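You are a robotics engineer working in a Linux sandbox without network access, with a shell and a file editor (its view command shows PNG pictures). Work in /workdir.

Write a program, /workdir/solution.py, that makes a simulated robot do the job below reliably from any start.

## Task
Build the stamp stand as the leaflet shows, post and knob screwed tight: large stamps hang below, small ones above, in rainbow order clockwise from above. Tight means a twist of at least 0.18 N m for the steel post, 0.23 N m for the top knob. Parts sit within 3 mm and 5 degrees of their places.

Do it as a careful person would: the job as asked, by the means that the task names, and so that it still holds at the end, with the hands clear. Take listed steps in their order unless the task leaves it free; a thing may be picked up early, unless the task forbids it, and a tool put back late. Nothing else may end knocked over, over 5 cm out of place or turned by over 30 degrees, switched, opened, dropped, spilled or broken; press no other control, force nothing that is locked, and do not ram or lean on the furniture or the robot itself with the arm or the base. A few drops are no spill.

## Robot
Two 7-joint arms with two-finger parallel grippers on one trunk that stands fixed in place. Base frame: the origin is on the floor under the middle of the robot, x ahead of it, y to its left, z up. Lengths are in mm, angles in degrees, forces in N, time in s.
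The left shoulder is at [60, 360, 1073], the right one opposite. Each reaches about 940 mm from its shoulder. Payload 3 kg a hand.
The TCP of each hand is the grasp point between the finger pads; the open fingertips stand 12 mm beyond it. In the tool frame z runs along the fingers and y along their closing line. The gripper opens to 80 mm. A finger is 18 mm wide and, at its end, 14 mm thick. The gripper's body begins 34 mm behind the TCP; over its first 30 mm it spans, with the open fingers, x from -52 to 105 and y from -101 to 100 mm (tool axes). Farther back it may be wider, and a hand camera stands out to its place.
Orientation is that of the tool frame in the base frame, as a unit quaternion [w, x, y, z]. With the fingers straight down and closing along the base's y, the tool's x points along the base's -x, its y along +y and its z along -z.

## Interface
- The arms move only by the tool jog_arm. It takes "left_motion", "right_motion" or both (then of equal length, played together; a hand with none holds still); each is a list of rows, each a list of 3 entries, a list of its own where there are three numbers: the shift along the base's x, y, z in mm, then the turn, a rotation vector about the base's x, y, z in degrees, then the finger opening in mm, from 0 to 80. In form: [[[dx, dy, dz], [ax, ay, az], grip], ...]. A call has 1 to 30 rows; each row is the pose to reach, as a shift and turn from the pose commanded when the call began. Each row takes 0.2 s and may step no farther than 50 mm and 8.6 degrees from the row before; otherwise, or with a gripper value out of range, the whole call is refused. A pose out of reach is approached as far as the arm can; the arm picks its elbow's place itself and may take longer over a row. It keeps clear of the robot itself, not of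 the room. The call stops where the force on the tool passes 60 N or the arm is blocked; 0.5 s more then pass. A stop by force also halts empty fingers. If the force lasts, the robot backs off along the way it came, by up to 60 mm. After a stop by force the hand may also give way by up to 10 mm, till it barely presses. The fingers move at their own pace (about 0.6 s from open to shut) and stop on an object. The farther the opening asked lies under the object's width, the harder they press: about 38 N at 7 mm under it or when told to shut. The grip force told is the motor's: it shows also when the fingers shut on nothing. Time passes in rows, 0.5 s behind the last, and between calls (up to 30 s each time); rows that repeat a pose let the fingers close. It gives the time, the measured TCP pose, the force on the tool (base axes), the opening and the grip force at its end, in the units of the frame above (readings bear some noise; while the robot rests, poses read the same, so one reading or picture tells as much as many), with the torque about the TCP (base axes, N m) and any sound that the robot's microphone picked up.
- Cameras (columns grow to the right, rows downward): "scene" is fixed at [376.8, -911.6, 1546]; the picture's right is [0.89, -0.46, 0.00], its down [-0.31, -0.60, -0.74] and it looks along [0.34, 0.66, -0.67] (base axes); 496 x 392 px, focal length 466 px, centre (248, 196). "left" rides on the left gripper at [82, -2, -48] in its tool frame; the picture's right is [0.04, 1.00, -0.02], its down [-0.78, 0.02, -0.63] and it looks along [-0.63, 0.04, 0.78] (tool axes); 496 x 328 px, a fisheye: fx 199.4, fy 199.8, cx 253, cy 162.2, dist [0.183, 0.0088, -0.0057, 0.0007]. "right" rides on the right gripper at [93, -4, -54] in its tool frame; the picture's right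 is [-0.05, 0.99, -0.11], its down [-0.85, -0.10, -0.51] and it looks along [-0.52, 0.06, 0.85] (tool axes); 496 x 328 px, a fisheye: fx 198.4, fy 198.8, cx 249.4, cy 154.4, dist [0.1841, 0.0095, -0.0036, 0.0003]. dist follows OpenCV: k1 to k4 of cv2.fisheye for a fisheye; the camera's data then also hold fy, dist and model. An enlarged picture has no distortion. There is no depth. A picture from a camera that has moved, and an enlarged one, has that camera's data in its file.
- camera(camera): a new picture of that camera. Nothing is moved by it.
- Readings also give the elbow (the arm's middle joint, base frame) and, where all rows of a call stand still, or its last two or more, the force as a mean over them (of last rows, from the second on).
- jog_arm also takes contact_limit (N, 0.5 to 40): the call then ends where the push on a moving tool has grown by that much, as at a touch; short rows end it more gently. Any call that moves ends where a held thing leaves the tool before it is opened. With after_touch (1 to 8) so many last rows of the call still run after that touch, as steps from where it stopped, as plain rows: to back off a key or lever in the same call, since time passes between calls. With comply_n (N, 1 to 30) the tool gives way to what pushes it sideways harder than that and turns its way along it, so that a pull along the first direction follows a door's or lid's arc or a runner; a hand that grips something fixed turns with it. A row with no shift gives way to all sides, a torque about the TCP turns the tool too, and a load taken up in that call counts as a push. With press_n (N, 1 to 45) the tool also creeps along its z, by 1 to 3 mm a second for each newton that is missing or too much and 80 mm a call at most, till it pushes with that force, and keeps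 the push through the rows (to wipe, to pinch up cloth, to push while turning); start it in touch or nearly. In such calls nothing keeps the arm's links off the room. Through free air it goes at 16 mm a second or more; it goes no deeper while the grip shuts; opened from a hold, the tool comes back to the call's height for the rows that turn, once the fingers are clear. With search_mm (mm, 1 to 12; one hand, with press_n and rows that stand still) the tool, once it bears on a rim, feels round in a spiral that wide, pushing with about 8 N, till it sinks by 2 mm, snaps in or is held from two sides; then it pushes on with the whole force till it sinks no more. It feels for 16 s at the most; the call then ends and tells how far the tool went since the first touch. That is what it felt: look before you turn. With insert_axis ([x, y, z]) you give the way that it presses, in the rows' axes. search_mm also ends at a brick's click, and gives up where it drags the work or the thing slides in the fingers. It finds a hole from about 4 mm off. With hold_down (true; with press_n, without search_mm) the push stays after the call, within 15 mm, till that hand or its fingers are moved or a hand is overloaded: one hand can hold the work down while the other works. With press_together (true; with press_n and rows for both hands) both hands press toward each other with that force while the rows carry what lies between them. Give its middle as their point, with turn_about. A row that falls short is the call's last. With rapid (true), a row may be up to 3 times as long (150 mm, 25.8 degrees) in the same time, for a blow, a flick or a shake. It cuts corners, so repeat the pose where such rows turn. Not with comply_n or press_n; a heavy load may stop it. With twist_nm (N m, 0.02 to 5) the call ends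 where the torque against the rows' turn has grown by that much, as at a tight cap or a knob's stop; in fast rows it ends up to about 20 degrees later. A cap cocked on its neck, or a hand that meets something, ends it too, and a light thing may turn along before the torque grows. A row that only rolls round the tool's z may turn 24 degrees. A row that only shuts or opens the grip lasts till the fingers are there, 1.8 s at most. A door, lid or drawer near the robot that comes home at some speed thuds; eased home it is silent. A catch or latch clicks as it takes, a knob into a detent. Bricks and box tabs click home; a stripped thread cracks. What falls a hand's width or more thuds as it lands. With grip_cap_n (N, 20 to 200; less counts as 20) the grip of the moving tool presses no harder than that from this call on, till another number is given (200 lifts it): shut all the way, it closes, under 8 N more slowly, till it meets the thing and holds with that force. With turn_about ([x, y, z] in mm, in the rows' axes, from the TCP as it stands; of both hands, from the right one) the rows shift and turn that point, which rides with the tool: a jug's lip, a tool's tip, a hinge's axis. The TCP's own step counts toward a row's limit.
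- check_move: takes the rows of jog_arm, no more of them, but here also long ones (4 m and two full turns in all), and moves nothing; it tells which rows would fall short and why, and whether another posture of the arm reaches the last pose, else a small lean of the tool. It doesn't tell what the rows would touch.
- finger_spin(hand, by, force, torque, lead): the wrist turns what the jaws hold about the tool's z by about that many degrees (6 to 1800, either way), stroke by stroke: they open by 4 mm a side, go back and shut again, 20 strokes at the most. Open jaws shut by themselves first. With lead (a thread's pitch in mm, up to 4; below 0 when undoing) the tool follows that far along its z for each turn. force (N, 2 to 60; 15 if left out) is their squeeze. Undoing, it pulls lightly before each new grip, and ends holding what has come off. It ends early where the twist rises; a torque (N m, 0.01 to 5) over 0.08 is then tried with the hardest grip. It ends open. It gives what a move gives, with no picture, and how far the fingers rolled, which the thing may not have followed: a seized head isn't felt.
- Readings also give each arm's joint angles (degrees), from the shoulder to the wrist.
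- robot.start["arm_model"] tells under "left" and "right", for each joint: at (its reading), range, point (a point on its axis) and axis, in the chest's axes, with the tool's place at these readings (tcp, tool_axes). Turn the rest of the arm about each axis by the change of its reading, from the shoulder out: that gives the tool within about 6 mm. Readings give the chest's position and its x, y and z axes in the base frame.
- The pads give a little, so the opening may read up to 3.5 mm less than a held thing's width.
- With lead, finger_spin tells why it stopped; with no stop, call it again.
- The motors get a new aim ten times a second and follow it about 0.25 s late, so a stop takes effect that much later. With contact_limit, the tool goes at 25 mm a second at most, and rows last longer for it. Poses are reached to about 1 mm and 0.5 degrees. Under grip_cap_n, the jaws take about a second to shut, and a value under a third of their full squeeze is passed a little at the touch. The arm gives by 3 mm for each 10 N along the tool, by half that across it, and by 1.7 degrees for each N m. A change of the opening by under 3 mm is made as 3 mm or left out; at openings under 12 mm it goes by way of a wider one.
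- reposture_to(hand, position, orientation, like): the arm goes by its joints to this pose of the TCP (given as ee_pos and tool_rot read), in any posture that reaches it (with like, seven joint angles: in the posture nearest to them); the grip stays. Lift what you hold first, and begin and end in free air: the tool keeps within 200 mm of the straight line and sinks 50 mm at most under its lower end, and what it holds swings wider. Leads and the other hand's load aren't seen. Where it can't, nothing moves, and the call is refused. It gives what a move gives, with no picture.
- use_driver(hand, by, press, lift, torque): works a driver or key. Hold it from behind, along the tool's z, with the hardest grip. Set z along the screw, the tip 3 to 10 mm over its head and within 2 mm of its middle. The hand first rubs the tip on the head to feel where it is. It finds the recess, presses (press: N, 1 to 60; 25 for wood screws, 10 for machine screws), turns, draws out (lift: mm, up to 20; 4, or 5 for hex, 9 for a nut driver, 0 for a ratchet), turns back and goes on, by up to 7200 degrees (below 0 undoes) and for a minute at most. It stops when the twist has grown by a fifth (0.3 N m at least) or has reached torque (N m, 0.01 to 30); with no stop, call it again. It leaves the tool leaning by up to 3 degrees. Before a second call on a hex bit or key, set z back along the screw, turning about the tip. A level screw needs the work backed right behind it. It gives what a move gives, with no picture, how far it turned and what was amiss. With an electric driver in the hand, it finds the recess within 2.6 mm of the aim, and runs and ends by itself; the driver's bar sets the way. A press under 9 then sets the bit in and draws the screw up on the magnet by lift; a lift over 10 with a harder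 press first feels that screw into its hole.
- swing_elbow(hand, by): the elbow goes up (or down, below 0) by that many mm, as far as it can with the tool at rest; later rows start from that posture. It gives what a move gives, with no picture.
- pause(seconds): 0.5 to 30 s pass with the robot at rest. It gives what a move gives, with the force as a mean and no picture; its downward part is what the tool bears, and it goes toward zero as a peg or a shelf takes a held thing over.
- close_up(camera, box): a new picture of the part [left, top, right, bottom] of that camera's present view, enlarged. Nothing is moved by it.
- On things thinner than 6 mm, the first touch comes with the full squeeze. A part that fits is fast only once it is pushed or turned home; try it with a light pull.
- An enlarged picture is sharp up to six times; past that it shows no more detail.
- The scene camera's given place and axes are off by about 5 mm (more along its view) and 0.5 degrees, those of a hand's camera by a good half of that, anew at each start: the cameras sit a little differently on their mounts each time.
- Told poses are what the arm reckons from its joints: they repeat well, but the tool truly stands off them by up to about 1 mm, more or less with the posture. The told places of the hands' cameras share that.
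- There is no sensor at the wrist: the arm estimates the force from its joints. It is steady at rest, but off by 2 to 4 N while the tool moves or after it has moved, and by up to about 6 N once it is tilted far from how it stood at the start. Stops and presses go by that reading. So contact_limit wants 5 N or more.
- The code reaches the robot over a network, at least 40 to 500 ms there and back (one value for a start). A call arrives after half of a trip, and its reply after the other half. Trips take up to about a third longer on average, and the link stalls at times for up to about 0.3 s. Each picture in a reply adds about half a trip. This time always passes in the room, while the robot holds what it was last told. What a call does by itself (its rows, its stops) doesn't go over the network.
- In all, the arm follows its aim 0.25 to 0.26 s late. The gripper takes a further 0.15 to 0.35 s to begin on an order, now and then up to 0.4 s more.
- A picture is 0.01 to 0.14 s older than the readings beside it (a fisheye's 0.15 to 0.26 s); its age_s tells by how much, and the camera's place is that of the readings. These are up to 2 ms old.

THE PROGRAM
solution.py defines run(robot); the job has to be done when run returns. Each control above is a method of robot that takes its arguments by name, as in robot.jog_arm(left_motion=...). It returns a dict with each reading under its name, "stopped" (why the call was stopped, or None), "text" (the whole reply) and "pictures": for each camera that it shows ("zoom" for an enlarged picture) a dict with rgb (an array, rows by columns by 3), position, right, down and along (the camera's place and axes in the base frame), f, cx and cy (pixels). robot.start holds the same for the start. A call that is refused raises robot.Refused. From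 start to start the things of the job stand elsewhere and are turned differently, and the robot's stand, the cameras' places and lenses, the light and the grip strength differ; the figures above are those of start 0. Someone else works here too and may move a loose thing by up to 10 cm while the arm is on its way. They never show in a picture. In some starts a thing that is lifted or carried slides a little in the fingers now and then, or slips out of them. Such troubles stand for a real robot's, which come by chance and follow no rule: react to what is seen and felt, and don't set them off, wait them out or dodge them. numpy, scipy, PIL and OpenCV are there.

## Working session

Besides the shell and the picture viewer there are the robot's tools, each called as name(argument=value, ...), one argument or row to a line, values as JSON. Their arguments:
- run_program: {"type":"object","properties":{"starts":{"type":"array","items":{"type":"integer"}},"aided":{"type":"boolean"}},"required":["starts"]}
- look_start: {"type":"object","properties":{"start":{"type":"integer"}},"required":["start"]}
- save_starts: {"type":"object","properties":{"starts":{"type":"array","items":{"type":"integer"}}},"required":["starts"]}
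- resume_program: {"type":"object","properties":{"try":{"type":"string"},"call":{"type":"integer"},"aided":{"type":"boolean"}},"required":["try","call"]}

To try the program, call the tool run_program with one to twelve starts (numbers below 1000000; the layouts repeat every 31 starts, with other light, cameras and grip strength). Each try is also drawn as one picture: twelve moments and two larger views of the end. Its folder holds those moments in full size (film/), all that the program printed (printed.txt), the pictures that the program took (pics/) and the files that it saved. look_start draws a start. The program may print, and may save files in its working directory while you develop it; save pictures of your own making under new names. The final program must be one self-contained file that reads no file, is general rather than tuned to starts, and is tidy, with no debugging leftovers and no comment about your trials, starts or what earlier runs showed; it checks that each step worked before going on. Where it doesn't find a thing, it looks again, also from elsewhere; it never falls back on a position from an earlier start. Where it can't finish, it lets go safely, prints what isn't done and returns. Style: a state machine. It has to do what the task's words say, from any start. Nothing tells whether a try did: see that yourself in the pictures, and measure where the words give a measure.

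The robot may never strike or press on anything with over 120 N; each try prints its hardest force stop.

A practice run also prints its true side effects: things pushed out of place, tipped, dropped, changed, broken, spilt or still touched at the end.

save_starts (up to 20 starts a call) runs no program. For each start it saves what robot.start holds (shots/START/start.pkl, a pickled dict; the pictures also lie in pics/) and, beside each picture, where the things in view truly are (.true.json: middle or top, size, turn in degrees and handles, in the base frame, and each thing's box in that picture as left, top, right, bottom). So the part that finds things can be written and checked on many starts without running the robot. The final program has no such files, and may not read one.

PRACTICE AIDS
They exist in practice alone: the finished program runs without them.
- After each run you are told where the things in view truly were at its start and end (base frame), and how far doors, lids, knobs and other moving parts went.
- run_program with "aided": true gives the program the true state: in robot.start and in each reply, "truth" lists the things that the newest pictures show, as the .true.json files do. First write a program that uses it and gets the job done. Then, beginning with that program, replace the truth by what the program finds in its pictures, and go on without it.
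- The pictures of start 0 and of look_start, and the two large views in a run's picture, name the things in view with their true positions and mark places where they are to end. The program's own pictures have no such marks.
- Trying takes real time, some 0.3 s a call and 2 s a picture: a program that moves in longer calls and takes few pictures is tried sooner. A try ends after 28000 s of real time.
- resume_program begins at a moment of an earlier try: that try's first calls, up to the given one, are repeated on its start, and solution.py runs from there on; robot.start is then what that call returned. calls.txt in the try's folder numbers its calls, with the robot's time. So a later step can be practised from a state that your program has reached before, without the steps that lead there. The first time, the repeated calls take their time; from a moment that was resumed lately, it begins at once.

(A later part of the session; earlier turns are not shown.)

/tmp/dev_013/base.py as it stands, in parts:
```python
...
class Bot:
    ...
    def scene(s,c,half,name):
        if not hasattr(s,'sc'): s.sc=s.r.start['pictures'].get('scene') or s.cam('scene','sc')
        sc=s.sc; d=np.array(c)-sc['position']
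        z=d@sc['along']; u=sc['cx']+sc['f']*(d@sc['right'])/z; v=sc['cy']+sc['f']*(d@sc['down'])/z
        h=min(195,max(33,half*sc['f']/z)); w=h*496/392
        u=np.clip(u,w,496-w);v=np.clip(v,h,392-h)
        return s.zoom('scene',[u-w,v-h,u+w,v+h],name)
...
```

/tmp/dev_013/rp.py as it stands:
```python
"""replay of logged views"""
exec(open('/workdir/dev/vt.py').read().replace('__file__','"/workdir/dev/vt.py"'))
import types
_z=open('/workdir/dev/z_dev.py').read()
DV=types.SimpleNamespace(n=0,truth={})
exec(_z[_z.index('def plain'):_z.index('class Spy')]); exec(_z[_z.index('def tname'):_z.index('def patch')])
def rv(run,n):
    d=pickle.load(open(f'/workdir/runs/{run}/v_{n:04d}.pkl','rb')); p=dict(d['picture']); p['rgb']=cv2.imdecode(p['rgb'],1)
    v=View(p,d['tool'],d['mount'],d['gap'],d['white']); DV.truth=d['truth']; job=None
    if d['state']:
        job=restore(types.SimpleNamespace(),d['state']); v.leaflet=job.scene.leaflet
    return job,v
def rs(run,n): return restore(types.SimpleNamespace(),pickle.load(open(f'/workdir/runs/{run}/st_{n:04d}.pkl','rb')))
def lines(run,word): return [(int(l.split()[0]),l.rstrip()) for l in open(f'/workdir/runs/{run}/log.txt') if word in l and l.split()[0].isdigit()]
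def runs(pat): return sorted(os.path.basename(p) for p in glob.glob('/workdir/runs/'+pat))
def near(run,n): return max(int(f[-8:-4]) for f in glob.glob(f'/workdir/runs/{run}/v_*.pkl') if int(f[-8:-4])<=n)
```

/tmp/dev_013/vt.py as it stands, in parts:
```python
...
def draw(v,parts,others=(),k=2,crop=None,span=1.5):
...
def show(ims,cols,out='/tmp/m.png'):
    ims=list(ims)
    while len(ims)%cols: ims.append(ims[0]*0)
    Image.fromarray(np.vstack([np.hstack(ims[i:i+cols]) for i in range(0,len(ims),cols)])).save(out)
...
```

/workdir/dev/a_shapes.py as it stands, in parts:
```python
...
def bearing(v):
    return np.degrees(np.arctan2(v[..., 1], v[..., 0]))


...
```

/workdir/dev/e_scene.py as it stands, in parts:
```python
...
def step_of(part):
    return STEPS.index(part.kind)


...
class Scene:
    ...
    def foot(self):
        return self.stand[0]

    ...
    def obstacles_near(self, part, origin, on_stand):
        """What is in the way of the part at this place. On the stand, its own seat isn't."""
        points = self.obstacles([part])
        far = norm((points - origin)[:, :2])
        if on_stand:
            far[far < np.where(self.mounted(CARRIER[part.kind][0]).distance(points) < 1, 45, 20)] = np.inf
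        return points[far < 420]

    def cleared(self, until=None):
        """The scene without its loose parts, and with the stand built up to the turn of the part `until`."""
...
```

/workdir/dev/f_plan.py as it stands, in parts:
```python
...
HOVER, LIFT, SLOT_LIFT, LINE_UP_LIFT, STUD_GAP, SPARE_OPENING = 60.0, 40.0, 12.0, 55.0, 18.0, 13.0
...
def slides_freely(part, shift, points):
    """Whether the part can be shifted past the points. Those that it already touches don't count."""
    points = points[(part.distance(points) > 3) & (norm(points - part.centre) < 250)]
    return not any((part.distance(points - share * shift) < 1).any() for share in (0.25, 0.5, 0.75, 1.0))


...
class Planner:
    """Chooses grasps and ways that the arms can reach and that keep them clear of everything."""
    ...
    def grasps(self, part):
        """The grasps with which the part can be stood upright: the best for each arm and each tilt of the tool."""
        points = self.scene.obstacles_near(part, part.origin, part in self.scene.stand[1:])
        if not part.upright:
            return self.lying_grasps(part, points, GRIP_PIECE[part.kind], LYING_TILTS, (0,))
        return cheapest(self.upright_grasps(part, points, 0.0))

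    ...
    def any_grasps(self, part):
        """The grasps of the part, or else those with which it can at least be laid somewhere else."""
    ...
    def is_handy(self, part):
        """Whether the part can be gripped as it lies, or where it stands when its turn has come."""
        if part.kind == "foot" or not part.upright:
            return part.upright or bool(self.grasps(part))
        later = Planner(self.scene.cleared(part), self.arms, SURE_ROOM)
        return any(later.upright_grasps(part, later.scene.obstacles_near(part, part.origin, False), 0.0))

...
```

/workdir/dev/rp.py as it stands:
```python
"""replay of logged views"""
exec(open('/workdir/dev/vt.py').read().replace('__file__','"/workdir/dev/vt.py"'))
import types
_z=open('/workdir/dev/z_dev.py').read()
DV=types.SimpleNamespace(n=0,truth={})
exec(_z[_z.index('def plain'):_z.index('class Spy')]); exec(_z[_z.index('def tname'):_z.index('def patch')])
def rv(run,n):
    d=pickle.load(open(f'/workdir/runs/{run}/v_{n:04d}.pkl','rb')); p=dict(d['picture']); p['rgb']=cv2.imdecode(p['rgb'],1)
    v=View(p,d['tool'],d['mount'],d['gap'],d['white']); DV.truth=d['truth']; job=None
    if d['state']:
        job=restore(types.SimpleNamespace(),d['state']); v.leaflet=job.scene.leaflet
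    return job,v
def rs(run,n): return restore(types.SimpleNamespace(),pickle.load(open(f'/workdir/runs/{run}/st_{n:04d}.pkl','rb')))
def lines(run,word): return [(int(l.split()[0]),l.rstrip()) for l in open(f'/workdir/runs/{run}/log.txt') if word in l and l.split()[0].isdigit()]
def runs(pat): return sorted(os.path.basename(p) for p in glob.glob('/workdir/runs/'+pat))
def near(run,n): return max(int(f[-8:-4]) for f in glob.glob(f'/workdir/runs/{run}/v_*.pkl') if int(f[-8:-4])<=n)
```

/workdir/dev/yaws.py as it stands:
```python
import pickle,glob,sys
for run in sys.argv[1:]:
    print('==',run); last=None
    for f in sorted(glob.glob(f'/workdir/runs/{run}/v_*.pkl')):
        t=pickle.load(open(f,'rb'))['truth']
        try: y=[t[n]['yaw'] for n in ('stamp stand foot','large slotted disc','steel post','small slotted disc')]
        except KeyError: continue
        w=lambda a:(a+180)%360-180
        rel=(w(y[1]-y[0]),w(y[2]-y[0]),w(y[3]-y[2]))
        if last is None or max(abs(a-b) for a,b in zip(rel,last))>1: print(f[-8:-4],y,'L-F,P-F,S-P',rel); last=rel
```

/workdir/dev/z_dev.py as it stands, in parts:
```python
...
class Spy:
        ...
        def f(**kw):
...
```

```bash
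cd /workdir/dev; grep -E 'EXP|TROUBLE|CRASH|crack|click' ../runs/022_start5/log.txt | cut -c8-200 | sed 's/\.0\([],]\)/\1/g'; python3 yaws.py 021_start5
```

```text
281 EXP 0 1 hand -0.0 M -0.07 Fz 14.9 [90, -18, 65] 919.0
286 EXP -25 20 hand -25.1 M 0.13 Fz 10.8 [90, -17, 90] 919.0
307 EXP 0 1 hand -49.1 M 0.16 Fz 11.5 [90, -17, 114] 920.0
317 EXP 0 1 hand -49.3 M 0.27 Fz 27.1 [90, -17, 114] 920.0
326 EXP 0 1 hand -49.4 M 0.27 Fz -1.0 [90, -17, 114] 920.0
336 EXP 0 1 hand -49.4 M 0.12 Fz 12.0 [90, -17, 115] 920.0
338 EXP 0 1 hand -49.4 M 0.12 Fz 21.5 [90, -17, 115] 920.0
343 EXP 35 20 hand -14.7 M 0.15 Fz 22.1 [90, -17, 80] 919.0
363 EXP 5.5 28 hand 1.2 M 0.66 Fz 20.8 [90, -21, 68] 919.0
383 EXP 5.5 28 hand 17.9 M 0.65 Fz 19.3 [90, -25, 62] 919.0
404 EXP 5.5 28 hand 33.9 M 0.66 Fz 17.1 [90, -28, 58] 919.0
424 EXP 5.5 28 hand 50.5 M 0.96 Fz 16.2 [89, -30, 55] 919.0
444 EXP 5.5 28 hand 67.7 M 0.64 Fz 15.4 [89, -32, 50] 919.0
465 EXP 5.5 28 hand 83.7 M 0.38 Fz 16.5 [88, -34, 47] 919.0
485 EXP 5.5 28 hand 100.6 M 0.95 Fz 12.8 [88, -36, 44] 919.0
505 EXP 5.5 28 hand 116.8 M 0.63 Fz 15.2 [88, -37, 43] 919.0
526 EXP 5.5 28 hand 133.6 M 0.61 Fz 15.2 [88, -38, 41] 919.0
546 EXP 5.5 28 hand 150.3 M 0.74 Fz 16.0 [86, -41, 37] 919.0
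566 EXP 5.5 28 hand 166.1 M 0.3 Fz 19.3 [83, -44, 34] 919.0
587 EXP 5.5 28 hand 182.6 M 0.71 Fz 17.0 [81, -47, 30] 919.0
== 021_start5
0181 [90.0, -18.0, 65.0, -73.0] L-F,P-F,S-P (-108.0, -25.0, -138.0)
0263 [41.0, -75.0, 4.0, -73.0] L-F,P-F,S-P (-116.0, -37.0, -77.0)
0387 [-139.0, 105.0, -176.0, -73.0] L-F,P-F,S-P (-116.0, -37.0, 103.0)
0455 [-139.0, 105.0, -176.0, -15.0] L-F,P-F,S-P (-116.0, -37.0, 161.0)
0539 [-139.0, 105.0, -176.0, -17.0] L-F,P-F,S-P (-116.0, -37.0, 159.0)
```

```bash
cd /workdir/dev
W=170 ./lg 015_start7 262 400 | sed 's/ q \[[^]]*\]//' | grep -E 'plan turn|stroke|TROUBLE|LOST|FOUND|placed|MOVE_ST|moved \[ *-?[0-9][0-9]' | head -50
```

```text
 268 372 placed large purple stamp True 0.79 off [0.2 0.3 0. ] 0.0 TRUE r +0.0 t +0.8 err [0.2 0.2 0.4] tilt 0 yaw -142.0
 268 372 plan turn 60 (large green stamp,right,22,0,(1.1)) cpu 1.9
 268 372 MOVE_STAND large green stamp right
 282 393 stroke [60. 8. 0.] {} -> 60 False 
 289 400 plan turn 0 (large green stamp,right,22,0,(1.1)) cpu 0.1
 309 427 placed large green stamp True 0.86 off [-0.4 -0.8 0. ] 0.0 TRUE r -1.1 t -0.4 err [-0.4 0.4 0.6] tilt 0 yaw -67.0
 309 427 plan turn 0 None cpu 0.0
 309 427 MOVE_STAND large green stamp right
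 330 452 plan turn 0 None cpu 0.0
 330 452 MOVE_STAND large green stamp right
 351 477 plan turn 0 None cpu 0.0
 351 477 MOVE_STAND large green stamp right
 372 501 plan turn 0 None cpu 0.0
 372 501 MOVE_STAND large green stamp right
 389 522 TROUBLE Trouble("the right arm didnt arrive (out of reach)")
 391 524 plan turn 0 None cpu 0.0
 391 524 MOVE_STAND large green stamp right
```

View /workdir/runs/015_start7/film.png

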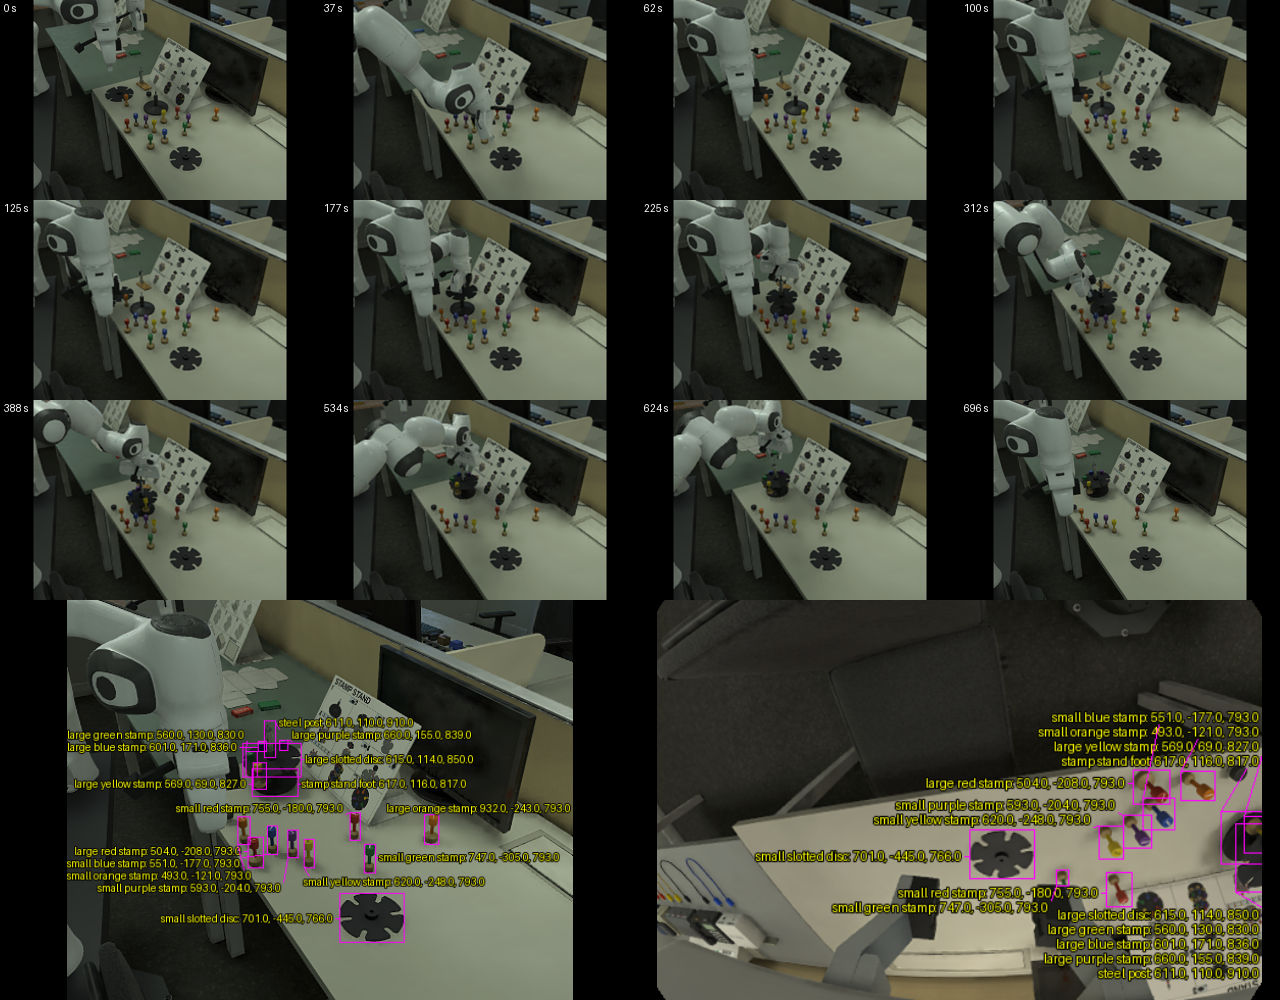

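```bash
cd /workdir/dev; cat why.py tops.py again.py; cat > /tmp/t.py <<'E'
exec(open('/workdir/dev/rp.py').read())
for run,n in (('015_start7',309),('015_start4',394),('015_start6',348)):
    job=rs(run,n); sc=job.scene; pl=job.planner
    print(run,'foot',sc.foot.origin,'leaf',sc.leaflet[:3,3],bearing(sc.leaflet[:3,0]),[a.shoulder for a in job.arms])
    step=min(map(step_of,sc.loose))
    for p in sc.loose:
        if step_of(p)==step:
            pts=sc.obstacles_near(p,p.origin,False)
            print(p,p.origin,p.axis,len(pl.grasps(p)),len(pl.any_grasps(p)),slides_freely(p,LIFT*Z,pts),len(Planner(sc.cleared(),job.arms).any_grasps(p)), pl.is_handy(p))
E
python3 /tmp/t.py
```

```text
"""why.py pdrop seeds... : first failing route of each seed"""
__name__='x'; exec(open('/workdir/dev/fk.py').read())
PD=float(sys.argv[1]); _r=Planner.route
class Stop(Exception): pass
def route(pl,arm,goal,held=None):
    r=_r(pl,arm,goal,held)
    if r is None:
        pts=pl.scene.obstacles(); L=lambda T:(T[:3,3]-pl.scene.foot.origin).round()
        d=lambda T:'%s lean %s roll %.0f st %.0f room %.0f/%.0f'%(L(T),(np.degrees(np.arcsin(T[:2,2]))).round(),arm.roll(T),arm.stretch(T),pl.room(arm,T,pts,arm.gap,held),pl.room(arm,T,pts,arm.gap))
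        print(seed,job.robot.state,job.part,arm.hand,'foot',pl.scene.foot.origin[:2].round())
        for T in (arm.T,goal): print('  ',d(T),'up',[(round(pl.room(arm,U,pts,arm.gap,held))) for z in(20,40,80,120,180) for U in [shifted(T,Z*z)]])
        raise Stop
    return r
Planner.route=route
for seed in map(int,sys.argv[2:]):
    job=make(seed)
    try: job.run()
    except Stop: pass
__name__='x'; exec(open('/workdir/dev/fk.py').read())
ims=[]
for s in sys.argv[1:]:
    job=ld(sorted(glob.glob(f'/tmp/fk_{s}_*'))[-1][8:-4]); im=top(job,0.42); cv2.putText(im,s,(5,20),0,0.6,(0,0,0)); ims.append(im[:290])
show(ims,3)
__name__='x'; exec(open('/workdir/dev/fk.py').read())
for s in sys.argv[1:]:
    job=ld(sorted(glob.glob(f'/tmp/fk_{s}_*'))[-1][8:-4]) if s.isdigit() else None
    if job is None:
        import shutil; shutil.copy('/workdir/runs/'+s,'/tmp/fk_r_1.pkl'); job=ld('r_1')
    job.robot.width=job.arm.gap
    with contextlib.redirect_stdout(None): job.run()
    print(s,'FAIL' if job.undone() else 'ok',', '.join(k+(f' x{n}' if n>1 else '') for k,n in collections.Counter(job.robot.ev).items()),flush=True)
015_start7 foot [609.1  -58.22 759.88] leaf [741.32  36.2  754.48] 15.97681132827466 [array([  60. ,  360. , 1073.1]), array([  60. , -360. , 1073.1])]
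large orange stamp [ 933.36 -242.8   758.93] [0. 0. 1.] 0 0 False 3 True
large red stamp [ 936.12 -241.05  758.93] [0. 0. 1.] 0 0 False 2 True
015_start4 foot [ 512.02 -202.82  748.77] leaf [ 633.32 -194.34  749.3 ] 2.903778775974621 [array([  60. ,  360.1, 1072.9]), array([  60. , -359.9, 1072.9])]
knob [921.37 -22.15 748.86] [0. 0. 1.] 0 0 True 0 False
015_start6 foot [713.8  -55.75 748.58] leaf [821.93 -26.62 746.2 ] 9.023479148245096 [array([  60.,  360., 1073.]), array([  60., -360., 1073.])]
knob [943.5  267.61 748.95] [0. 0. 1.] 0 0 True 0 False
```

```bash
cd /workdir/dev; grep -E 'LOST|FOUND' ../runs/015_*/log.txt | sed 's/..\/runs\/015_//;s/\/log.txt//;s/  */ /g' | cut -c1-150; cat c_find.py
```

```text
start0: 218 413 LOST large orange stamp 0.99 [ 759.5 -284.3 801.5] [0. 0. 1.] err [37.7 62.8 67.7] tilt 96 yaw -46.0
start0: 221 416 FOUND large orange stamp 0.99 [ 747.5 -322.6 771.5] [-0.7 -0.7 -0.1] err [-0. -0.1 -0.7] tilt 96 yaw -46.0
start0: 300 560 LOST large orange stamp 0.11 [ 590.9 -357.2 769.7] [-0.8 0.6 -0. ] err [ -0.3 -10.3 1.7] tilt 96 yaw -126.0
start0: 300 560 FOUND large orange stamp 0.98 [ 593.3 -343.5 771.5] [-0.9 0.5 -0.1] err [ 0.1 -0. -0.7] tilt 96 yaw -126.0
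start0: 366 683 LOST knob 0.00 [ 543.1 -136.2 752.6] [0. 0. 1.] 
start0: 366 683 FOUND knob 0.60 [ 610.9 -179.5 767.6] [-0.5 0.9 0. ] 
start0: 390 720 LOST knob 0.26 [ 612. -180.5 767.6] [-0.4 0.9 0. ] 
start0: 390 720 FOUND knob 0.94 [ 600.4 -168.8 752.6] [0. 0. 1.] 
start0: 402 737 LOST small green stamp 0.90 [ 632.2 -233.2 787.6] [-0. 0. 1.] err [ 0.1 -0.2 34.9] tilt 0 yaw -21.0
start0: 405 740 FOUND small green stamp 0.83 [ 632.4 -233.1 752.6] [0. 0. 1.] err [ 0.4 -0.1 -0.1] tilt 0 yaw -21.0
start1: 450 787 LOST small red stamp 1.00 [ 676.2 -560.2 851.6] [0. 0. 1.] err [ -0.7 79. 136. ] tilt 91 yaw 162.0
start1: 453 789 FOUND small red stamp 0.91 [ 689.1 -603.7 752.8] [-0.3 -1. -0. ] err [ 1.2 -0.4 -0.8] tilt 91 yaw 162.0
start12: 297 442 LOST small disc 0.99 [ 700.1 -638.4 917.7] [0. 0. 1.] err [ -0.9 0.6 166.3] tilt 0 yaw -49.0 dyaw -3.4
start12: 300 445 FOUND small disc 1.00 [ 701.6 -639.5 751.7] [0. 0. 1.] err [ 0.6 -0.5 0.4] tilt 0 yaw -49.0 dyaw -0.6
start12: 420 697 LOST small yellow stamp 0.99 [ 519.2 -535.2 791.8] [-0. -0. 1.] err [-27.9 -33.4 58.2] tilt 81 yaw -135.0
start12: 423 700 LOST small blue stamp 0.05 [ 542.6 -445.5 751.7] [0. 0. 1.] err [-85.4 -14.5 24.2] tilt 90 yaw 157.0
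start12: 423 700 FOUND small yellow stamp 0.90 [ 567.5 -555.6 763.5] [ 0.5 0.8 -0. ] err [ 1. -0.5 1. ] tilt 90 yaw 149.0
start12: 423 700 FOUND small blue stamp 0.94 [ 615.4 -464.2 763.5] [ 0.4 0.9 -0. ] err [ 1.2 -1.6 1. ] tilt 90 yaw 157.0
start12: 457 748 LOST small purple stamp 0.15 [ 546.3 -377.3 751.7] [0. 0. 1.] err [ 14.3 -41.3 24.2] tilt 90 yaw -162.0
start12: 457 748 FOUND small purple stamp 0.97 [ 542.9 -369.5 763.5] [-0.3 0.9 -0. ] err [ 0.2 -0.7 1. ] tilt 90 yaw -162.0
start12: 614 976 LOST small purple stamp 0.92 [ 529.6 -375. 802.3] [ 1. -0.2 0. ] err [-7.8 -9.5 40.4] tilt 90 yaw 77.0
start12: 617 979 FOUND small purple stamp 0.97 [ 537.7 -365.9 763.5] [ 1. -0.2 -0. ] err [ 0.4 -0.2 1. ] tilt 90 yaw 77.0
start13: 269 472 LOST small blue stamp 0.13 [ 655.1 -527.5 742.9] [0. 0. 1.] err [ 2.1 -1.5 0.2] tilt 0 yaw 77.0
start13: 269 472 FOUND small blue stamp 0.94 [ 647.3 -521.6 742.9] [0. 0. 1.] err [-5.7 4.4 0.2] tilt 0 yaw 77.0
start15: 75 102 LOST large disc 0.62 [689.2 -0. 877.3] [ 0. -0. 1.] err [ 23.2 -55. 118.2] tilt 6 yaw -104.0 dyaw 7.4
start15: 82 107 LOST small green stamp 0.08 [583.6 18.9 750.7] [0. 0. 1.] err [192.6 34.9 774.2] tilt 91 yaw -66.0
start15: 86 112 FOUND large disc 0.77 [667.9 54.1 750.7] [0. 0. 1.] err [ 1.9 -0.9 -8.4] tilt 6 yaw -104.0 dyaw -0.1
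start15: 86 112 FOUND small green stamp 0.75 [ 838. -318. 750.7] [0. 0. 1.] err [ 447. -302. 774.2] tilt 91 yaw -66.0
start6: 162 268 LOST large orange stamp 0.27 [ 934.1 -294.1 749. ] [0. 0. 1.] err [-3.9 -1.1 -0.1] tilt 0 yaw -135.0
start6: 162 268 LOST small red stamp 0.34 [ 930. -290.8 749. ] [0. 0. 1.] err [57. 39.2 -0.1] tilt 0 yaw -101.0
start6: 162 268 FOUND large orange stamp 1.00 [ 941.9 -293.7 749. ] [0. 0. 1.] err [ 3.9 -0.7 -0.1] tilt 0 yaw -135.0
start6: 162 268 FOUND small red stamp 1.00 [ 876.3 -330.7 749. ] [0. 0. 1.] err [ 3.3 -0.7 -0.1] tilt 0 yaw -101.0
start6: 346 545 LOST knob 0.06 [853.6 294.4 749. ] [0. 0. 1.] 
start6: 346 545 FOUND knob 0.99 [943.1 267.7 749. ] [0. 0. 1.] 
start9: 234 421 LOST large purple stamp 1.00 [ 497.4 -173.9 778.7] [ 0. -0. 1.] err [ 1.6 -1. 37. ] tilt 0 yaw 45.0
start9: 237 424 FOUND large purple stamp 0.94 [ 496.8 -173.6 741.6] [0. 0. 1.] err [ 0.8 -0.6 -0.1] tilt 0 yaw 45.0
start9: 336 586 LOST small orange stamp 0.13 [ 849.5 -372.6 741.6] [0. 0. 1.] err [-0.5 -0.6 -0.1] tilt 0 yaw -95.0
start9: 336 586 FOUND small orange stamp 0.77 [ 586.2 -253.7 753.2] [ 0.1 -1. -0. ] err [-260. 84.2 -23.3] tilt 0 yaw -95.0
start9: 437 835 LOST small orange stamp 0.17 [ 586.2 -253.7 753.2] [ 0.1 -1. -0. ] err [-260. 84.2 -23.3] tilt 0 yaw -95.0
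start9: 449 855 FOUND small orange stamp 1.00 [ 850.6 -369.3 741.6] [0. 0. 1.] err [ 0.6 2.7 -0.1] tilt 0 yaw -95.0
start9: 533 996 LOST small blue stamp 0.15 [ 560.8 -475.6 741.6] [0. 0. 1.] err [ 4.8 -7.6 -0.1] tilt 0 yaw 2.0
start9: 533 996 FOUND small blue stamp 1.00 [ 556.3 -469.1 741.6] [0. 0. 1.] err [ 0.3 -1.1 -0.1] tilt 0 yaw 2.0


# ---------------------------------------------------------------- finding things

WORK_AREA = ((240.0, 1060.0), (-900.0, 700.0))
LEAFLET_COLUMNS, LEAFLET_ROWS = (-132.0, 0.0, 132.0), (36.0, 64.0, 118.0, 208.0)
OTHER_SIZE = {"large stamp": "small stamp", "small stamp": "large stamp"}
GOOD_FIT, SURE_FIT = 0.5, 0.6


def work_grid(step, z):
    x, y = np.meshgrid(*(np.arange(low, high, step) for low, high in WORK_AREA), indexing="ij")
    return np.stack([x, y, np.full_like(x, z)], -1)


def find_desk_height(views):
    """The level at which neighbouring views agree best on what is dark."""
    def discord(z):
        grid, differing, shared = work_grid(6.0, z), 0.0, 1.0
        seen = [(view.shows(pixels), sample(view.stuff["black"], pixels)) for view in views for pixels in [view.project(grid)]]
        for (shown_a, a), (shown_b, b) in zip(seen, seen[1:]):
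            differing += abs(a - b)[shown_a & shown_b].sum()
            shared += (shown_a & shown_b).sum()
        return differing / shared

    eye = min(view.T[2, 3] for view in views)
    rough = min(np.arange(eye - 560, eye - 240, 10.0), key=discord)
    return min(rough + np.arange(-8.0, 9.0, 2.0), key=discord)


def find_leaflet(views, foot):
    """The pose of the leaflet's lower edge (x away from the reader), by its grid of pictures."""
    back, side, yaw = (a.ravel() for a in np.meshgrid(np.arange(60.0, 300, 6), np.arange(-240.0, 241, 10), np.arange(-27.0, 28, 3)))
    away, left = heading(yaw), heading(yaw + 90)
    edge = foot.origin + back[:, None] * away + side[:, None] * left
    slope = away * np.sin(np.radians(LEAFLET_LEAN)) + Z * np.cos(np.radians(LEAFLET_LEAN))
    total, count = np.zeros(len(yaw)), np.full(len(yaw), 6.0)
    for view in views:
        light = cv2.GaussianBlur(view.rgb.min(2), (0, 0), 2.5)
        for column, row in itertools.product(LEAFLET_COLUMNS, LEAFLET_ROWS):
            pixels = view.project(edge + slope * row + left * (column + np.array([0, -52, 52]))[:, None, None])
            ink, *paper = sample(light, pixels)
            shown = view.shows(pixels).all(0)
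            total += shown * np.clip(np.minimum(*paper) - ink, -20, 70)
            count += shown
    rating = total / count
    if rating.max() < 20:
        return None
    weights = np.maximum(rating - 0.93 * rating.max(), 0)
    return pose(np.average(edge, 0, weights), turn(Z * np.average(yaw, 0, weights)))


def resting_poses(part, fallen):
    """The ways in which the part can rest on a level z = 0, with its key piece over the origin."""
    if not fallen:
        tilts = [np.eye(3)]
    elif part.kind in PLATES:
        tilts = []
    else:
        (_, foot_radius, _, foot_top), *_ = cylinders = part.cylinders()
        _, key_radius, key_low, key_top = cylinders[KEY_PIECE[part.kind]]
        slant = np.degrees(np.arctan2(foot_radius - key_radius, key_top - foot_top)) if part.colour else 0.0
        tilts = [turn(Z * yaw) @ turn(Y * (90 + slant)) for yaw in range(0, 360, 12)]
        tilts += [turn(Y * 180)] * (part.kind == "knob")
    _, _, low, high = part.cylinders()[KEY_PIECE[part.kind]]
    poses = []
    for R in tilts:
        key = R[:, 2] * (low + high) / 2
        poses.append(pose([-key[0], -key[1], -part.at(pose(rotation=R)).lowest], R))
    return poses


def likeness_at(part, shifts, views):
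    """For each shift of the part, how well the views show its materials there and not around it."""
    total, count = np.zeros(len(shifts)), np.full(len(shifts), 0.3)
    spokes = heading(np.arange(0.0, 360.0, 17.2 if part.kind in PLATES else 36.0))[:, None]
    rings = ((0.85 if part.kind in PLATES else 0.62, 0), (1.08, 5))
    pieces = [piece for piece in part.cylinders() if piece[1] > 0.3 * part.radius and piece[0] != "light"]
    for view in views:
        rating, shown = 0.0, view.sees(part.centre + shifts, 8)
        for material, radius, low, high in pieces:
            middle = part.origin + part.axis * (low + high) / 2 + shifts[shown]
            ray = unit(middle - view.T[:3, 3])
            side = unit(np.cross(ray, part.axis))
            cosine = abs(ray @ part.axis)[:, None]
            length = (high - low) / 2 * np.sqrt(1 - np.minimum(cosine, 1) ** 2) + radius * cosine
            inside, outside = (
                view.likeness(view.project(middle + spokes[..., :1] * side * (radius * share + more)
                                           + spokes[..., 1:2] * np.cross(ray, side) * (length * share + more)),
                              material, part.hues).mean(0) for share, more in rings)
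            rating = rating + (inside - outside) / len(pieces)
        total[shown] += rating
        count += shown
    return total / count


def candidates(part, views, level, fallen=False, others=(), most=7):
    """Likely poses of a part that rests on the given level, the likeliest first."""
    material, radius, low, high = part.cylinders()[KEY_PIECE[part.kind]]
    rated, shifts = [], {}
    for T in resting_poses(part, fallen):
        height = round(T[2, 3] + T[2, 2] * (low + high) / 2)
        if height not in shifts:
            grid = work_grid(3.0 + radius / 20, level).reshape(-1, 3)
            keys = grid + Z * height
            votes = sum(view.sees(keys) * (view.likeness(view.project(keys), material, part.hues) - 0.25) for view in views)
            grid = grid[votes > 0]
            for other in others:
                grid = grid[other.distance(grid + Z * height) > 0.5 * min(radius, 12.0)]
            shifts[height] = grid
        if len(shifts[height]):
            rating = likeness_at(part.at(T), shifts[height], views)
            rated += [(rating[k], shifts[height][k], T) for k in np.argsort(-rating)[:600] if rating[k] > 0.12]
    best = []
    for rating, shift, T in sorted(rated, key=lambda entry: -entry[0]):
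        if len(best) < most and all(norm(shift - other) > 1.2 * radius for other, _ in best):
            best.append((shift, shifted(T, shift)))
    return [part.at(T) for _, T in best]


def turn_to_slots(disc, views):
    """Turns a disc to where its slots show in the views."""
    angles = np.arange(-30.0, 30.0, 1.5)
    spokes = heading(angles[:, None, None] + np.arange(0, 360, 60)[:, None]) * (disc.radius - np.array([[5], [11], [17]]))
    points = apply(disc.T, spokes + Z * PLATE / 2)
    light = sum((view.shows(pixels) * (1 - sample(view.stuff["black"], pixels))).sum((1, 2))
                for view in views for pixels in [view.project(points)])
    disc.T = turned(disc.T, disc.axis * angles[ndimage.gaussian_filter1d(light, 2, mode="wrap").argmax()])


def desk_freedoms(part):
    return ON_DESK if part.upright and "disc" not in part.kind else (*ON_DESK, pivot(Z))


def settle(part, views, others, reach=6.0):
    """Fits a part that rests on the desk to the views and tells whether it is really there."""
    others = [other for other in others if str(other) != str(part)]
    if "disc" in part.kind:
        turn_to_slots(part, views)
    fit([part], views, desk_freedoms(part), others, reach)
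    if part.kind in OTHER_SIZE and part.score >= GOOD_FIT:
        twin = part.at(part.T)
        twin.kind = OTHER_SIZE[part.kind]
        if fit([twin], views, desk_freedoms(part), others, 2.0) > part.score + 0.02:
            part.score = 0.0
    return part.score >= GOOD_FIT


def find(part, views, desk, others, fallen=False):
    """Looks for the part all over the desk. Returns its likeness at the best place, if there is one."""
    levels = [desk + POST_BLOCK * part.scale] * (part.kind == "post" and not fallen) + [desk]
    best = None
    for guess in (guess for level in levels for guess in candidates(part, views, level, fallen, others)):
        if settle(guess, views, others) and (best is None or guess.score > best.score):
            best = guess
            if best.score > 0.85 and part.kind != "post":
                break
    return best


def rough_fit(part, view):
    """The part fitted to one view with its size left free, which needs no calibrated camera."""
    trial = part.at(part.T)
    for reach in (18.0, 10.0, 4.0):
        if "disc" in part.kind:
            turn_to_slots(trial, [view])
        fit([trial], [view], (*desk_freedoms(trial), GROW), reach=reach)
    return trial


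def first_sight(kind, scale, views, desk, others):
    """Finds the foot or a disc before the cameras are calibrated."""
    sightings = []
    for guess in candidates(Part(kind, pose(), scale), views, desk, others=others, most=5):
        trials = [rough_fit(guess, view) for view in views if Outline(guess, view).share > 0.6]
        trials = sorted((trial for trial in trials if abs(trial.scale / scale - 1) < 0.13), key=lambda trial: -trial.score)
        if trials and trials[0].score > GOOD_FIT:
            sightings.append((np.mean([trial.score for trial in trials[:2]]), trials[0]))
    return max(sightings, key=lambda entry: entry[0])[1] if sightings else None


def hue_of(stamp, views, others):
    pixels = [(view, view.project(stamp.point(61.0) + RING * 5)) for view in views if Outline(stamp, view, others).share > 0.2]
    hues = [hue for view, at in pixels for hue in sample(view.hue, at, nearest=True)[view.tint(at, stamp.hues) > 0.3]]
    return np.median(hues) if hues else stamp.hue


def tell_colours_apart(stamps, views):
    """Gives the stamps of each size their colours in the order of their hues."""
    for kind in OTHER_SIZE:
        tier = sorted((stamp for stamp in stamps if stamp.kind == kind), key=lambda stamp: RAINBOW.index(stamp.colour))
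        seen = sorted(((hue_of(stamp, views, stamps), stamp.T) for stamp in tier), key=lambda entry: entry[0])
        for stamp, (hue, T) in zip(tier, seen):
            stamp.hue, stamp.T = hue, T


def measure_hold(part, hold, view, others):
    """The pose of a held part in the tool frame, which may have slid or swung since it was gripped."""
    closing = view.tool[:3, 1]
    across = unit(np.cross(closing, Z))
    spin = [pivot((view.tool @ hold)[:3, 2])] * ("disc" in part.kind)
    best, to_beat = hold, GOOD_FIT
    guesses = [(0, 0, 0.04, 2.5, 0.06)] + [(drop, swung, 0.08, 4.0, 0.03) for drop in (0, 6, 12, 18, 24) for swung in (0, 15, -15)]
    for drop, swung, play, reach, lead in guesses:
        trial = part.at(shifted(turned(view.tool @ hold, closing * swung, view.tool[:3, 3]), -drop * Z))
        if spin:
            turn_to_slots(trial, [view])
        if fit([trial], [view], [slide(Z), slide(closing), play * slide(across), pivot(closing), *spin], others, reach) > to_beat:
            best, to_beat = inverse(view.tool) @ trial.T, trial.score + lead
        if trial.score > 0.85:
            break
    return best
```

```bash
cd /workdir/dev; cat b_vision.py
```

```text
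# ---------------------------------------------------------------- pictures

RING = heading(np.arange(0.0, 360.0, 7.5))
WHITE = 160.0


def box_corners(low, high):
    return np.array(list(itertools.product(*zip(low, high))), float)


def finger_boxes(gap):
    """The fingers as boxes in the tool frame."""
    for side in (-1, 1):
        for half_width, inner, outer, back, front in ((9, 0, 14.5, -8, 12), (10, 8, 21, -17, -8), (10.5, 12, 27, -34, -17)):
            ys = sorted((side * (gap / 2 + inner), side * (gap / 2 + outer)))
            yield (-half_width, ys[0], back), (half_width, ys[1], front)


def camera_pose(picture):
    axes = np.column_stack([picture["right"], picture["down"], picture["along"]])
    return pose(picture["position"], Rotation.from_matrix(axes).as_matrix())


def sample(image, pixels, nearest=False):
    """The image's values at pixel positions, which may have any shape."""
    flat = (pixels.reshape(-1, 2) - 0.5).astype(np.float32)
    grid = np.pad(flat, ((0, 512 - len(flat) % 512), (0, 0))).reshape(-1, 512, 2)
    values = cv2.remap(image, grid, None, cv2.INTER_NEAREST if nearest else cv2.INTER_LINEAR,
                       borderMode=cv2.BORDER_REPLICATE)
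    return values.reshape((-1,) + image.shape[2:])[:len(flat)].reshape(pixels.shape[:-1] + image.shape[2:])


def white_of(picture):
    """The colour that a camera gives to the light surfaces in a picture."""
    pixels = cv2.blur(np.float32(picture["rgb"]), (5, 5))[::4, ::4].reshape(-1, 3)
    low, high = np.percentile(pixels.min(1), [85, 97])
    return np.median(pixels[(pixels.min(1) >= low) & (pixels.min(1) <= high)], 0)


class View:
    """An enlarged picture from a hand camera. `mount` is the camera's pose in the tool frame."""

    def __init__(self, picture, tool, mount, gap, white):
        self.tool, self.mount, self.gap, self.leaflet = tool, mount, gap, None
        self.focal, self.middle = picture["f"], np.array([picture["cx"], picture["cy"]])
        self.rgb = cv2.GaussianBlur(np.float32(picture["rgb"]), (0, 0), 0.6) * np.float32(WHITE / white)
        self.size = np.array(self.rgb.shape[1::-1])
        hue, saturation, value = cv2.split(cv2.cvtColor(cv2.GaussianBlur(self.rgb, (0, 0), 0.7), cv2.COLOR_RGB2HSV))
        self.hue = wrap(hue - 130.0) + 130.0
        self.saturation = saturation * np.clip(value / 25 - 0.8, 0, 1)
        width = int(np.clip(self.focal / 9, 15, 90)) | 1
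        ground = cv2.morphologyEx(cv2.medianBlur(value, 5), cv2.MORPH_CLOSE, np.ones((width, width)))
        grey = self.saturation < 0.3
        self.stuff = {
            "black": np.float32(grey & (value < 92)),
            "wood": np.float32((abs(self.hue - 34) < 18) & (self.saturation > 0.24) & (self.saturation < 0.66)),
            "steel": np.float32(grey * np.clip(5 * abs(1 - value / (ground + 1)) - 0.4, 0, 1) * np.clip(value / 40 - 1, 0.2, 1)),
        }
        self.free = self.unhidden_pixels()

    @property
    def T(self):
        return self.tool @ self.mount

    def project(self, points, T=None):
        local = apply(inverse(self.T if T is None else T), points)
        return self.middle + self.focal * local[..., :2] / np.maximum(local[..., 2:], 1.0)

    def rays(self, pixels):
        flat = (pixels - self.middle) / self.focal
        return np.concatenate([flat, np.ones_like(flat[..., :1])], -1) @ self.T[:3, :3].T

    def on_level(self, pixels, z):
        """Where the pixels' rays meet the level z."""
        rays, eye = self.rays(pixels), self.T[:3, 3]
        return eye + rays * (z - eye[2]) / np.minimum(rays[..., 2:], -0.02)

    def pixels_per_mm(self, point):
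        return self.focal / np.maximum(apply(inverse(self.T), point)[..., 2], 1.0)

    def shows(self, pixels, border=3):
        inside = ((pixels > border) & (pixels < self.size - border)).all(-1)
        return inside & (sample(self.free, pixels, nearest=True) > 0)

    def sees(self, points, border=3):
        """Whether the points are in the picture and hidden by neither the hand nor the leaflet."""
        seen = self.shows(self.project(points), border)
        if self.leaflet is not None:
            board = inverse(self.leaflet @ pose(rotation=turn(Y * LEAFLET_LEAN)))
            eye, points = apply(board, self.T[:3, 3]), apply(board, points)
            crossing = eye + (points - eye) * -eye[0] / np.maximum(points[..., :1] - eye[0], 1e-6)
            seen &= (points[..., 0] < 0) | (abs(crossing[..., 1]) > LEAFLET_WIDTH / 2) | (crossing[..., 2] > LEAFLET_LENGTH)
        return seen

    def tint(self, pixels, hues):
        """How vividly the pixels show a colour from this range of hues."""
        hue = sample(self.hue, pixels, nearest=True)
        return sample(self.saturation, pixels) * ((hue > hues[0]) & (hue < hues[1]))

    def likeness(self, pixels, material, hues):
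        """How much the pixels look like the material, from 0 to about 1."""
        return 1.5 * self.tint(pixels, hues) if material == "paint" else sample(self.stuff[material], pixels)

    def fill(self, mask, points, value):
        hull = cv2.convexHull(np.clip(self.project(points), -5000, 5000).astype(np.int32))
        cv2.fillConvexPoly(mask, hull, value)

    def unhidden_pixels(self):
        """The pixels that aren't taken up by the hand itself."""
        mask = np.ones(self.rgb.shape[:2], np.uint8)
        for low, high in (*finger_boxes(self.gap), ((-22, -100, -50), (22, 100, -34))):
            self.fill(mask, apply(self.tool, box_corners(np.subtract(low, 1.2), np.add(high, 1.2))), 0)
        return mask


# ---------------------------------------------------------------- outlines

def ray_entry(eye, rays, radius, low, high):
    """How far along each ray a cylinder round the z axis begins; infinite for a miss."""
    a = np.maximum((rays[:, :2] ** 2).sum(1), 1e-12)
    b = rays[:, :2] @ eye[:2]
    square = b * b - a * (eye[:2] @ eye[:2] - radius ** 2)
    root = np.sqrt(np.maximum(square, 0))
    ends = (np.array([[low], [high]]) - eye[2]) / np.where(abs(rays[:, 2]) < 1e-9, 1e-9, rays[:, 2])
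    entry, leave = np.maximum((-b - root) / a, ends.min(0)), np.minimum((-b + root) / a, ends.max(0))
    return np.where((square > 0) & (entry < leave) & (leave > 0), entry, np.inf)


def piece_outline(part, index, view):
    """Points in space along the outline of one piece, and its outward normals in the picture."""
    profile = SHAPES[part.kind][index][1]
    if "disc" in part.kind and index == 0:
        points, normals = disc_outline(profile[0][0])
        eye = apply(inverse(part.T), view.T[:3, 3]) / part.scale
        averted = ((eye - points) * normals).sum(1) < 0
        points = apply(part.T, (points + np.outer(averted == (eye[2] > 0), Z * PLATE)) * part.scale)
        pixels = view.project(points)
        along = view.project(points + np.cross(normals, Z) @ part.T[:3, :3].T) - pixels
        outward = view.project(points + normals @ part.T[:3, :3].T) - pixels
    else:
        cloud = apply(part.T, np.concatenate([RING * r + Z * h for r, h in profile]) * part.scale)
        flat = view.project(cloud)
        hull = cv2.convexHull(flat.astype(np.float32), returnPoints=False)[:, 0]
        hull = np.append(hull, hull[0])
        sides = np.diff(flat[hull], axis=0)
        run = np.append(0, np.cumsum(norm(sides)))
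        count = int(np.clip(run[-1] / 4, 12, 20 + 1.5 * max(r for r, _ in profile) + profile[-1][1] - profile[0][1]))
        marks = (np.arange(count) + 0.5) * run[-1] / count
        points = np.column_stack([np.interp(marks, run, cloud[hull, k]) for k in range(3)])
        along = sides[np.clip(np.searchsorted(run, marks) - 1, 0, len(sides) - 1)]
        outward = view.project(points) - flat.mean(0)
    normals = unit(along[:, ::-1] * [1, -1])
    return points, normals * np.sign((normals * outward).sum(1))[:, None]


class Outline:
    """The visible outline of a part in one view, as points that ride with the part."""

    def __init__(self, part, view, others=()):
        self.part, self.view = part, view
        pieces = [piece_outline(part, index, view) for index in range(len(SHAPES[part.kind]))]
        points, normals = (np.concatenate(columns) for columns in zip(*pieces))
        owner = np.repeat(np.arange(len(pieces)), [len(p) for p, _ in pieces])
        material = np.array([m for m, _ in SHAPES[part.kind]])[owner]
        pixels = view.project(points)
        depth = view.focal / view.pixels_per_mm(points)
        rays, eye = view.rays(pixels + normals), view.T[:3, 3]

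        def unhidden(other):
            local_eye, local_rays, free = apply(inverse(other.T), eye), rays @ other.T[:3, :3], True
            for index, (stuff, *size) in enumerate(other.cylinders()):
                entry = ray_entry(local_eye, local_rays, *size)
                alike = (material == stuff) & (stuff != "paint" or other.colour == part.colour)
                hidden = (entry < depth) | (np.isfinite(entry) & alike)
                free = free & (~hidden | ((owner == index) & (other is part)))
            return free

        own = unhidden(part)
        keep = own & view.sees(points) & (depth > 20)
        for other in others:
            if str(other) != str(part) and keep.any() and overlap_in_view(part, other, eye):
                keep &= unhidden(other)
        self.share = keep.sum() / max(own.sum(), 1)
        self.local = apply(inverse(part.T), points[keep]) / part.scale
        self.normals, self.material, self.owner = normals[keep], material[keep], owner[keep]
        self.edges, self.found = pixels[keep], np.zeros(keep.sum(), bool)

    def points(self):
        return apply(self.part.T, self.local * self.part.scale)

    def strength(self, pixels):
        """How much each pixel (last axes: outline point, xy) looks like the edge expected there."""
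        view, normals = self.view, self.normals
        sideways = normals[:, ::-1] * [1, -1]
        inner, outer = (sum(sample(view.rgb, pixels + side * normals + k * sideways) for k in (-1.2, 0, 1.2)) / 3
                        for side in (-0.9, 0.9))
        step = norm(outer - inner)
        black, paint = self.material == "black", self.material == "paint"
        step[..., black] = ((outer - inner).sum(-1) / np.sqrt(3) * (inner.mean(-1) < 115))[..., black]
        if paint.any():
            within, beyond = (view.tint(pixels + side * normals, self.part.hues) for side in (-2.5, 2.5))
            step[..., paint] *= ((within > 0.27) & (within > beyond + 0.12))[..., paint]
        return np.maximum(step, 0)

    def find_edges(self, reach):
        """Looks for the picture's edge within `reach` mm of each outline point."""
        if not len(self.local):
            return
        reach = np.clip(reach * self.view.pixels_per_mm(self.part.centre), 2.0, 30.0)
        offsets = np.arange(-np.ceil(reach) - 0.5, np.ceil(reach) + 0.6, 0.5)
        pixels = self.view.project(self.points())
        strength = self.strength(pixels + offsets[:, None, None] * self.normals)
        before, here, after = strength[:-2], strength[1:-1], strength[2:]
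        peaks = (here >= before) & (here > after) & (here > 7)
        rating = peaks * np.sqrt(here) * np.exp(-0.5 * (offsets[1:-1, None] / reach) ** 2)
        best = rating.argmax(0), np.arange(len(pixels))
        bend = np.minimum(before[best] - 2 * here[best] + after[best], -1e-6)
        offset = offsets[1:-1][best[0]] + np.clip(0.25 * (before[best] - after[best]) / bend, -0.25, 0.25)
        self.edges, self.found = pixels + offset[:, None] * self.normals, peaks[best]

    def misses(self, points=None, camera=None):
        """The distances, in pixels, from the outline to the edges that were found."""
        pixels = self.view.project(self.points() if points is None else points, camera)
        return ((pixels - self.edges) * self.normals).sum(1)[self.found]

    def hits(self):
        """For each outline point, whether the picture has its edge right there."""
        hits = self.found.copy()
        hits[self.found] = abs(self.misses()) < max(1.0, 0.6 * self.view.pixels_per_mm(self.part.centre))
        return hits

    def in_the_dark(self):
        """For each outline point, whether it is black or rubber against a dark ground, where no edge need show."""
        beyond = sample(self.view.rgb, self.view.project(self.points()) + 3 * self.normals)
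        return ((self.material == "black") | (self.material == "wood") & (self.local[:, 2] < 2)) & (beyond.mean(-1) < 75)


def borne_out(outlines):
    """The share of the outlines that the pictures confirm."""
    hits, dark = (np.concatenate(column) for column in zip(*((o.hits(), o.in_the_dark()) for o in outlines)))
    return float(hits.sum() / (len(hits) - 0.7 * (dark & ~hits).sum()))


def overlap_in_view(a, b, eye):
    spread = sum(np.degrees(np.arcsin(min(1.0, np.hypot(p.radius, p.height / 2) / norm(p.centre - eye)))) for p in (a, b))
    return angle_between(a.centre - eye, b.centre - eye) < spread


def robust_step(misses, spreads, tolerance, so_far):
    """The change of parameters that best removes the misses; `spreads` weigh against large changes."""
    base = misses(np.zeros(len(spreads)))
    slopes = np.column_stack([(misses(0.01 * e) - base) / 0.01 for e in np.eye(len(spreads))])
    prior, change = np.diag(1 / np.square(spreads)), np.zeros(len(spreads))
    for width in (3 * tolerance, 2 * tolerance, tolerance, tolerance, tolerance):
        weighted = slopes.T / (1 + ((base + slopes @ change) / width) ** 2) ** 2
        change = -np.linalg.solve(weighted @ slopes + prior, weighted @ base + prior @ so_far)
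    return change


def slide(direction):
    return np.r_[direction, 0, 0, 0, 0]


def pivot(axis):
    return np.r_[0, 0, 0, axis, 0]


GROW = np.r_[0, 0, 0, 0, 0, 0, 0.01]
ON_DESK = (slide(X), slide(Y))


def fit(parts, views, freedoms=ON_DESK, others=(), reach=4.0):
    """Moves the parts, as one body and in the given ways, onto their edges in the views.

    Returns the share of the visible outline that the pictures bear out, or 0 if little is visible.
    """
    freedoms, total = np.array(freedoms), np.zeros(len(freedoms))
    for span in [r for r in (reach, reach * 0.7, reach * 0.45, reach * 0.25) if r > 1.2] + [1.2, 0.8]:
        outlines = [Outline(part, view, (*parts, *others)) for part in parts for view in views]
        outlines = [o for o in outlines if len(o.local) > 5]
        if sum(o.share for o in outlines) < 0.2:
            parts[0].score = 0.0
            return 0.0
        for outline in outlines:
            outline.find_edges(span)
        if not len(freedoms):
            break
        centre, base = parts[0].centre, parts[0].origin

        def moved(points, change):
            step = change @ freedoms
            return (base + (points - base) * (1 + step[6]) - centre) @ turn(step[3:6]).T + centre + step[:3]

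        tolerance = max(0.6, 0.3 * span * np.mean([o.view.pixels_per_mm(centre) for o in outlines]))
        change = robust_step(lambda c: np.concatenate([o.misses(moved(o.points(), c)) for o in outlines]),
                             np.full(len(freedoms), 5.0), tolerance, total)
        total += change
        step = change @ freedoms
        for part in parts:
            part.T = pose(moved(part.origin, change), turn(step[3:6]) @ part.T[:3, :3])
            part.scale *= 1 + step[6]
    parts[0].score = borne_out(outlines)
    return parts[0].score


def fit_mount(part, views, others):
    """Fits a camera's place on its hand, together with the part that all the views show."""
    freedoms = np.array([slide(X), slide(Y), slide(Z), pivot(Z) * ("disc" in part.kind), GROW])
    spreads, total = np.r_[[10.0] * 5, [3.0] * 3, [0.3] * 3], np.zeros(11)
    for span in (9.0, 7.0, 5.0, 3.0, 2.0, 1.2, 0.8, 0.8):
        outlines = [Outline(part, view, others) for view in views]
        for outline in outlines:
            outline.find_edges(span)

        def changed(change):
            step = change[:5] @ freedoms
            return (turned(shifted(part.T, step[:3]), step[3:6]), part.scale * (1 + step[6]),
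                    turned(shifted(views[0].mount, change[5:8]), change[8:]))

        def misses(change):
            T, scale, mount = changed(change)
            return np.concatenate([o.misses(apply(T, o.local * scale), o.view.tool @ mount) for o in outlines])

        change = robust_step(misses, spreads, max(0.8, 0.6 * span), total)
        total += change
        part.T, part.scale, mount = changed(change)
        for view in views:
            view.mount = mount
    return borne_out(outlines)
```

```bash
cd /workdir/dev; sed -n 1,60p vt.py | grep -E '^def ' ; cat > /tmp/t.py <<'E'
exec(open('/workdir/dev/rp.py').read())
ims=[]
j=rs('015_start4',394); k=[p for p in j.scene.loose if p.kind=='knob'][0]; print(k.score)
j13=rs('013_start4',max(int(f[-8:-4]) for f in glob.glob('/workdir/runs/013_start4/st_*'))); print([p.origin for p in j13.scene.known if p.kind=='knob'])
for n in (6,9):
    _,v=rv('015_start4',n); v.mount=j.arms[0].mount; ims.append(draw(v,[k]))
job,v=rv('015_start9',336); ims.append(draw(v,job.scene.known))
j=rs('015_start9',[int(f[-8:-4]) for f in sorted(glob.glob('/workdir/runs/015_start9/st_*')) if int(f[-8:-4])>=336][0]); ims.append(draw(v,[p for p in j.scene.loose if p.colour=='orange']))
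show(ims,2)
E
python3 /tmp/t.py
```

```text
def mkview(p,W):
def truth_parts(T):
def load(s,run='010'):
def draw(v,parts,others=(),k=2,crop=None,span=1.5):
def show(ims,cols,out='/tmp/m.png'):
def calib(V,P,verbose=False,yawoff=30):
0.7246376811594203
[array([674.14,  59.05, 748.25])]
```

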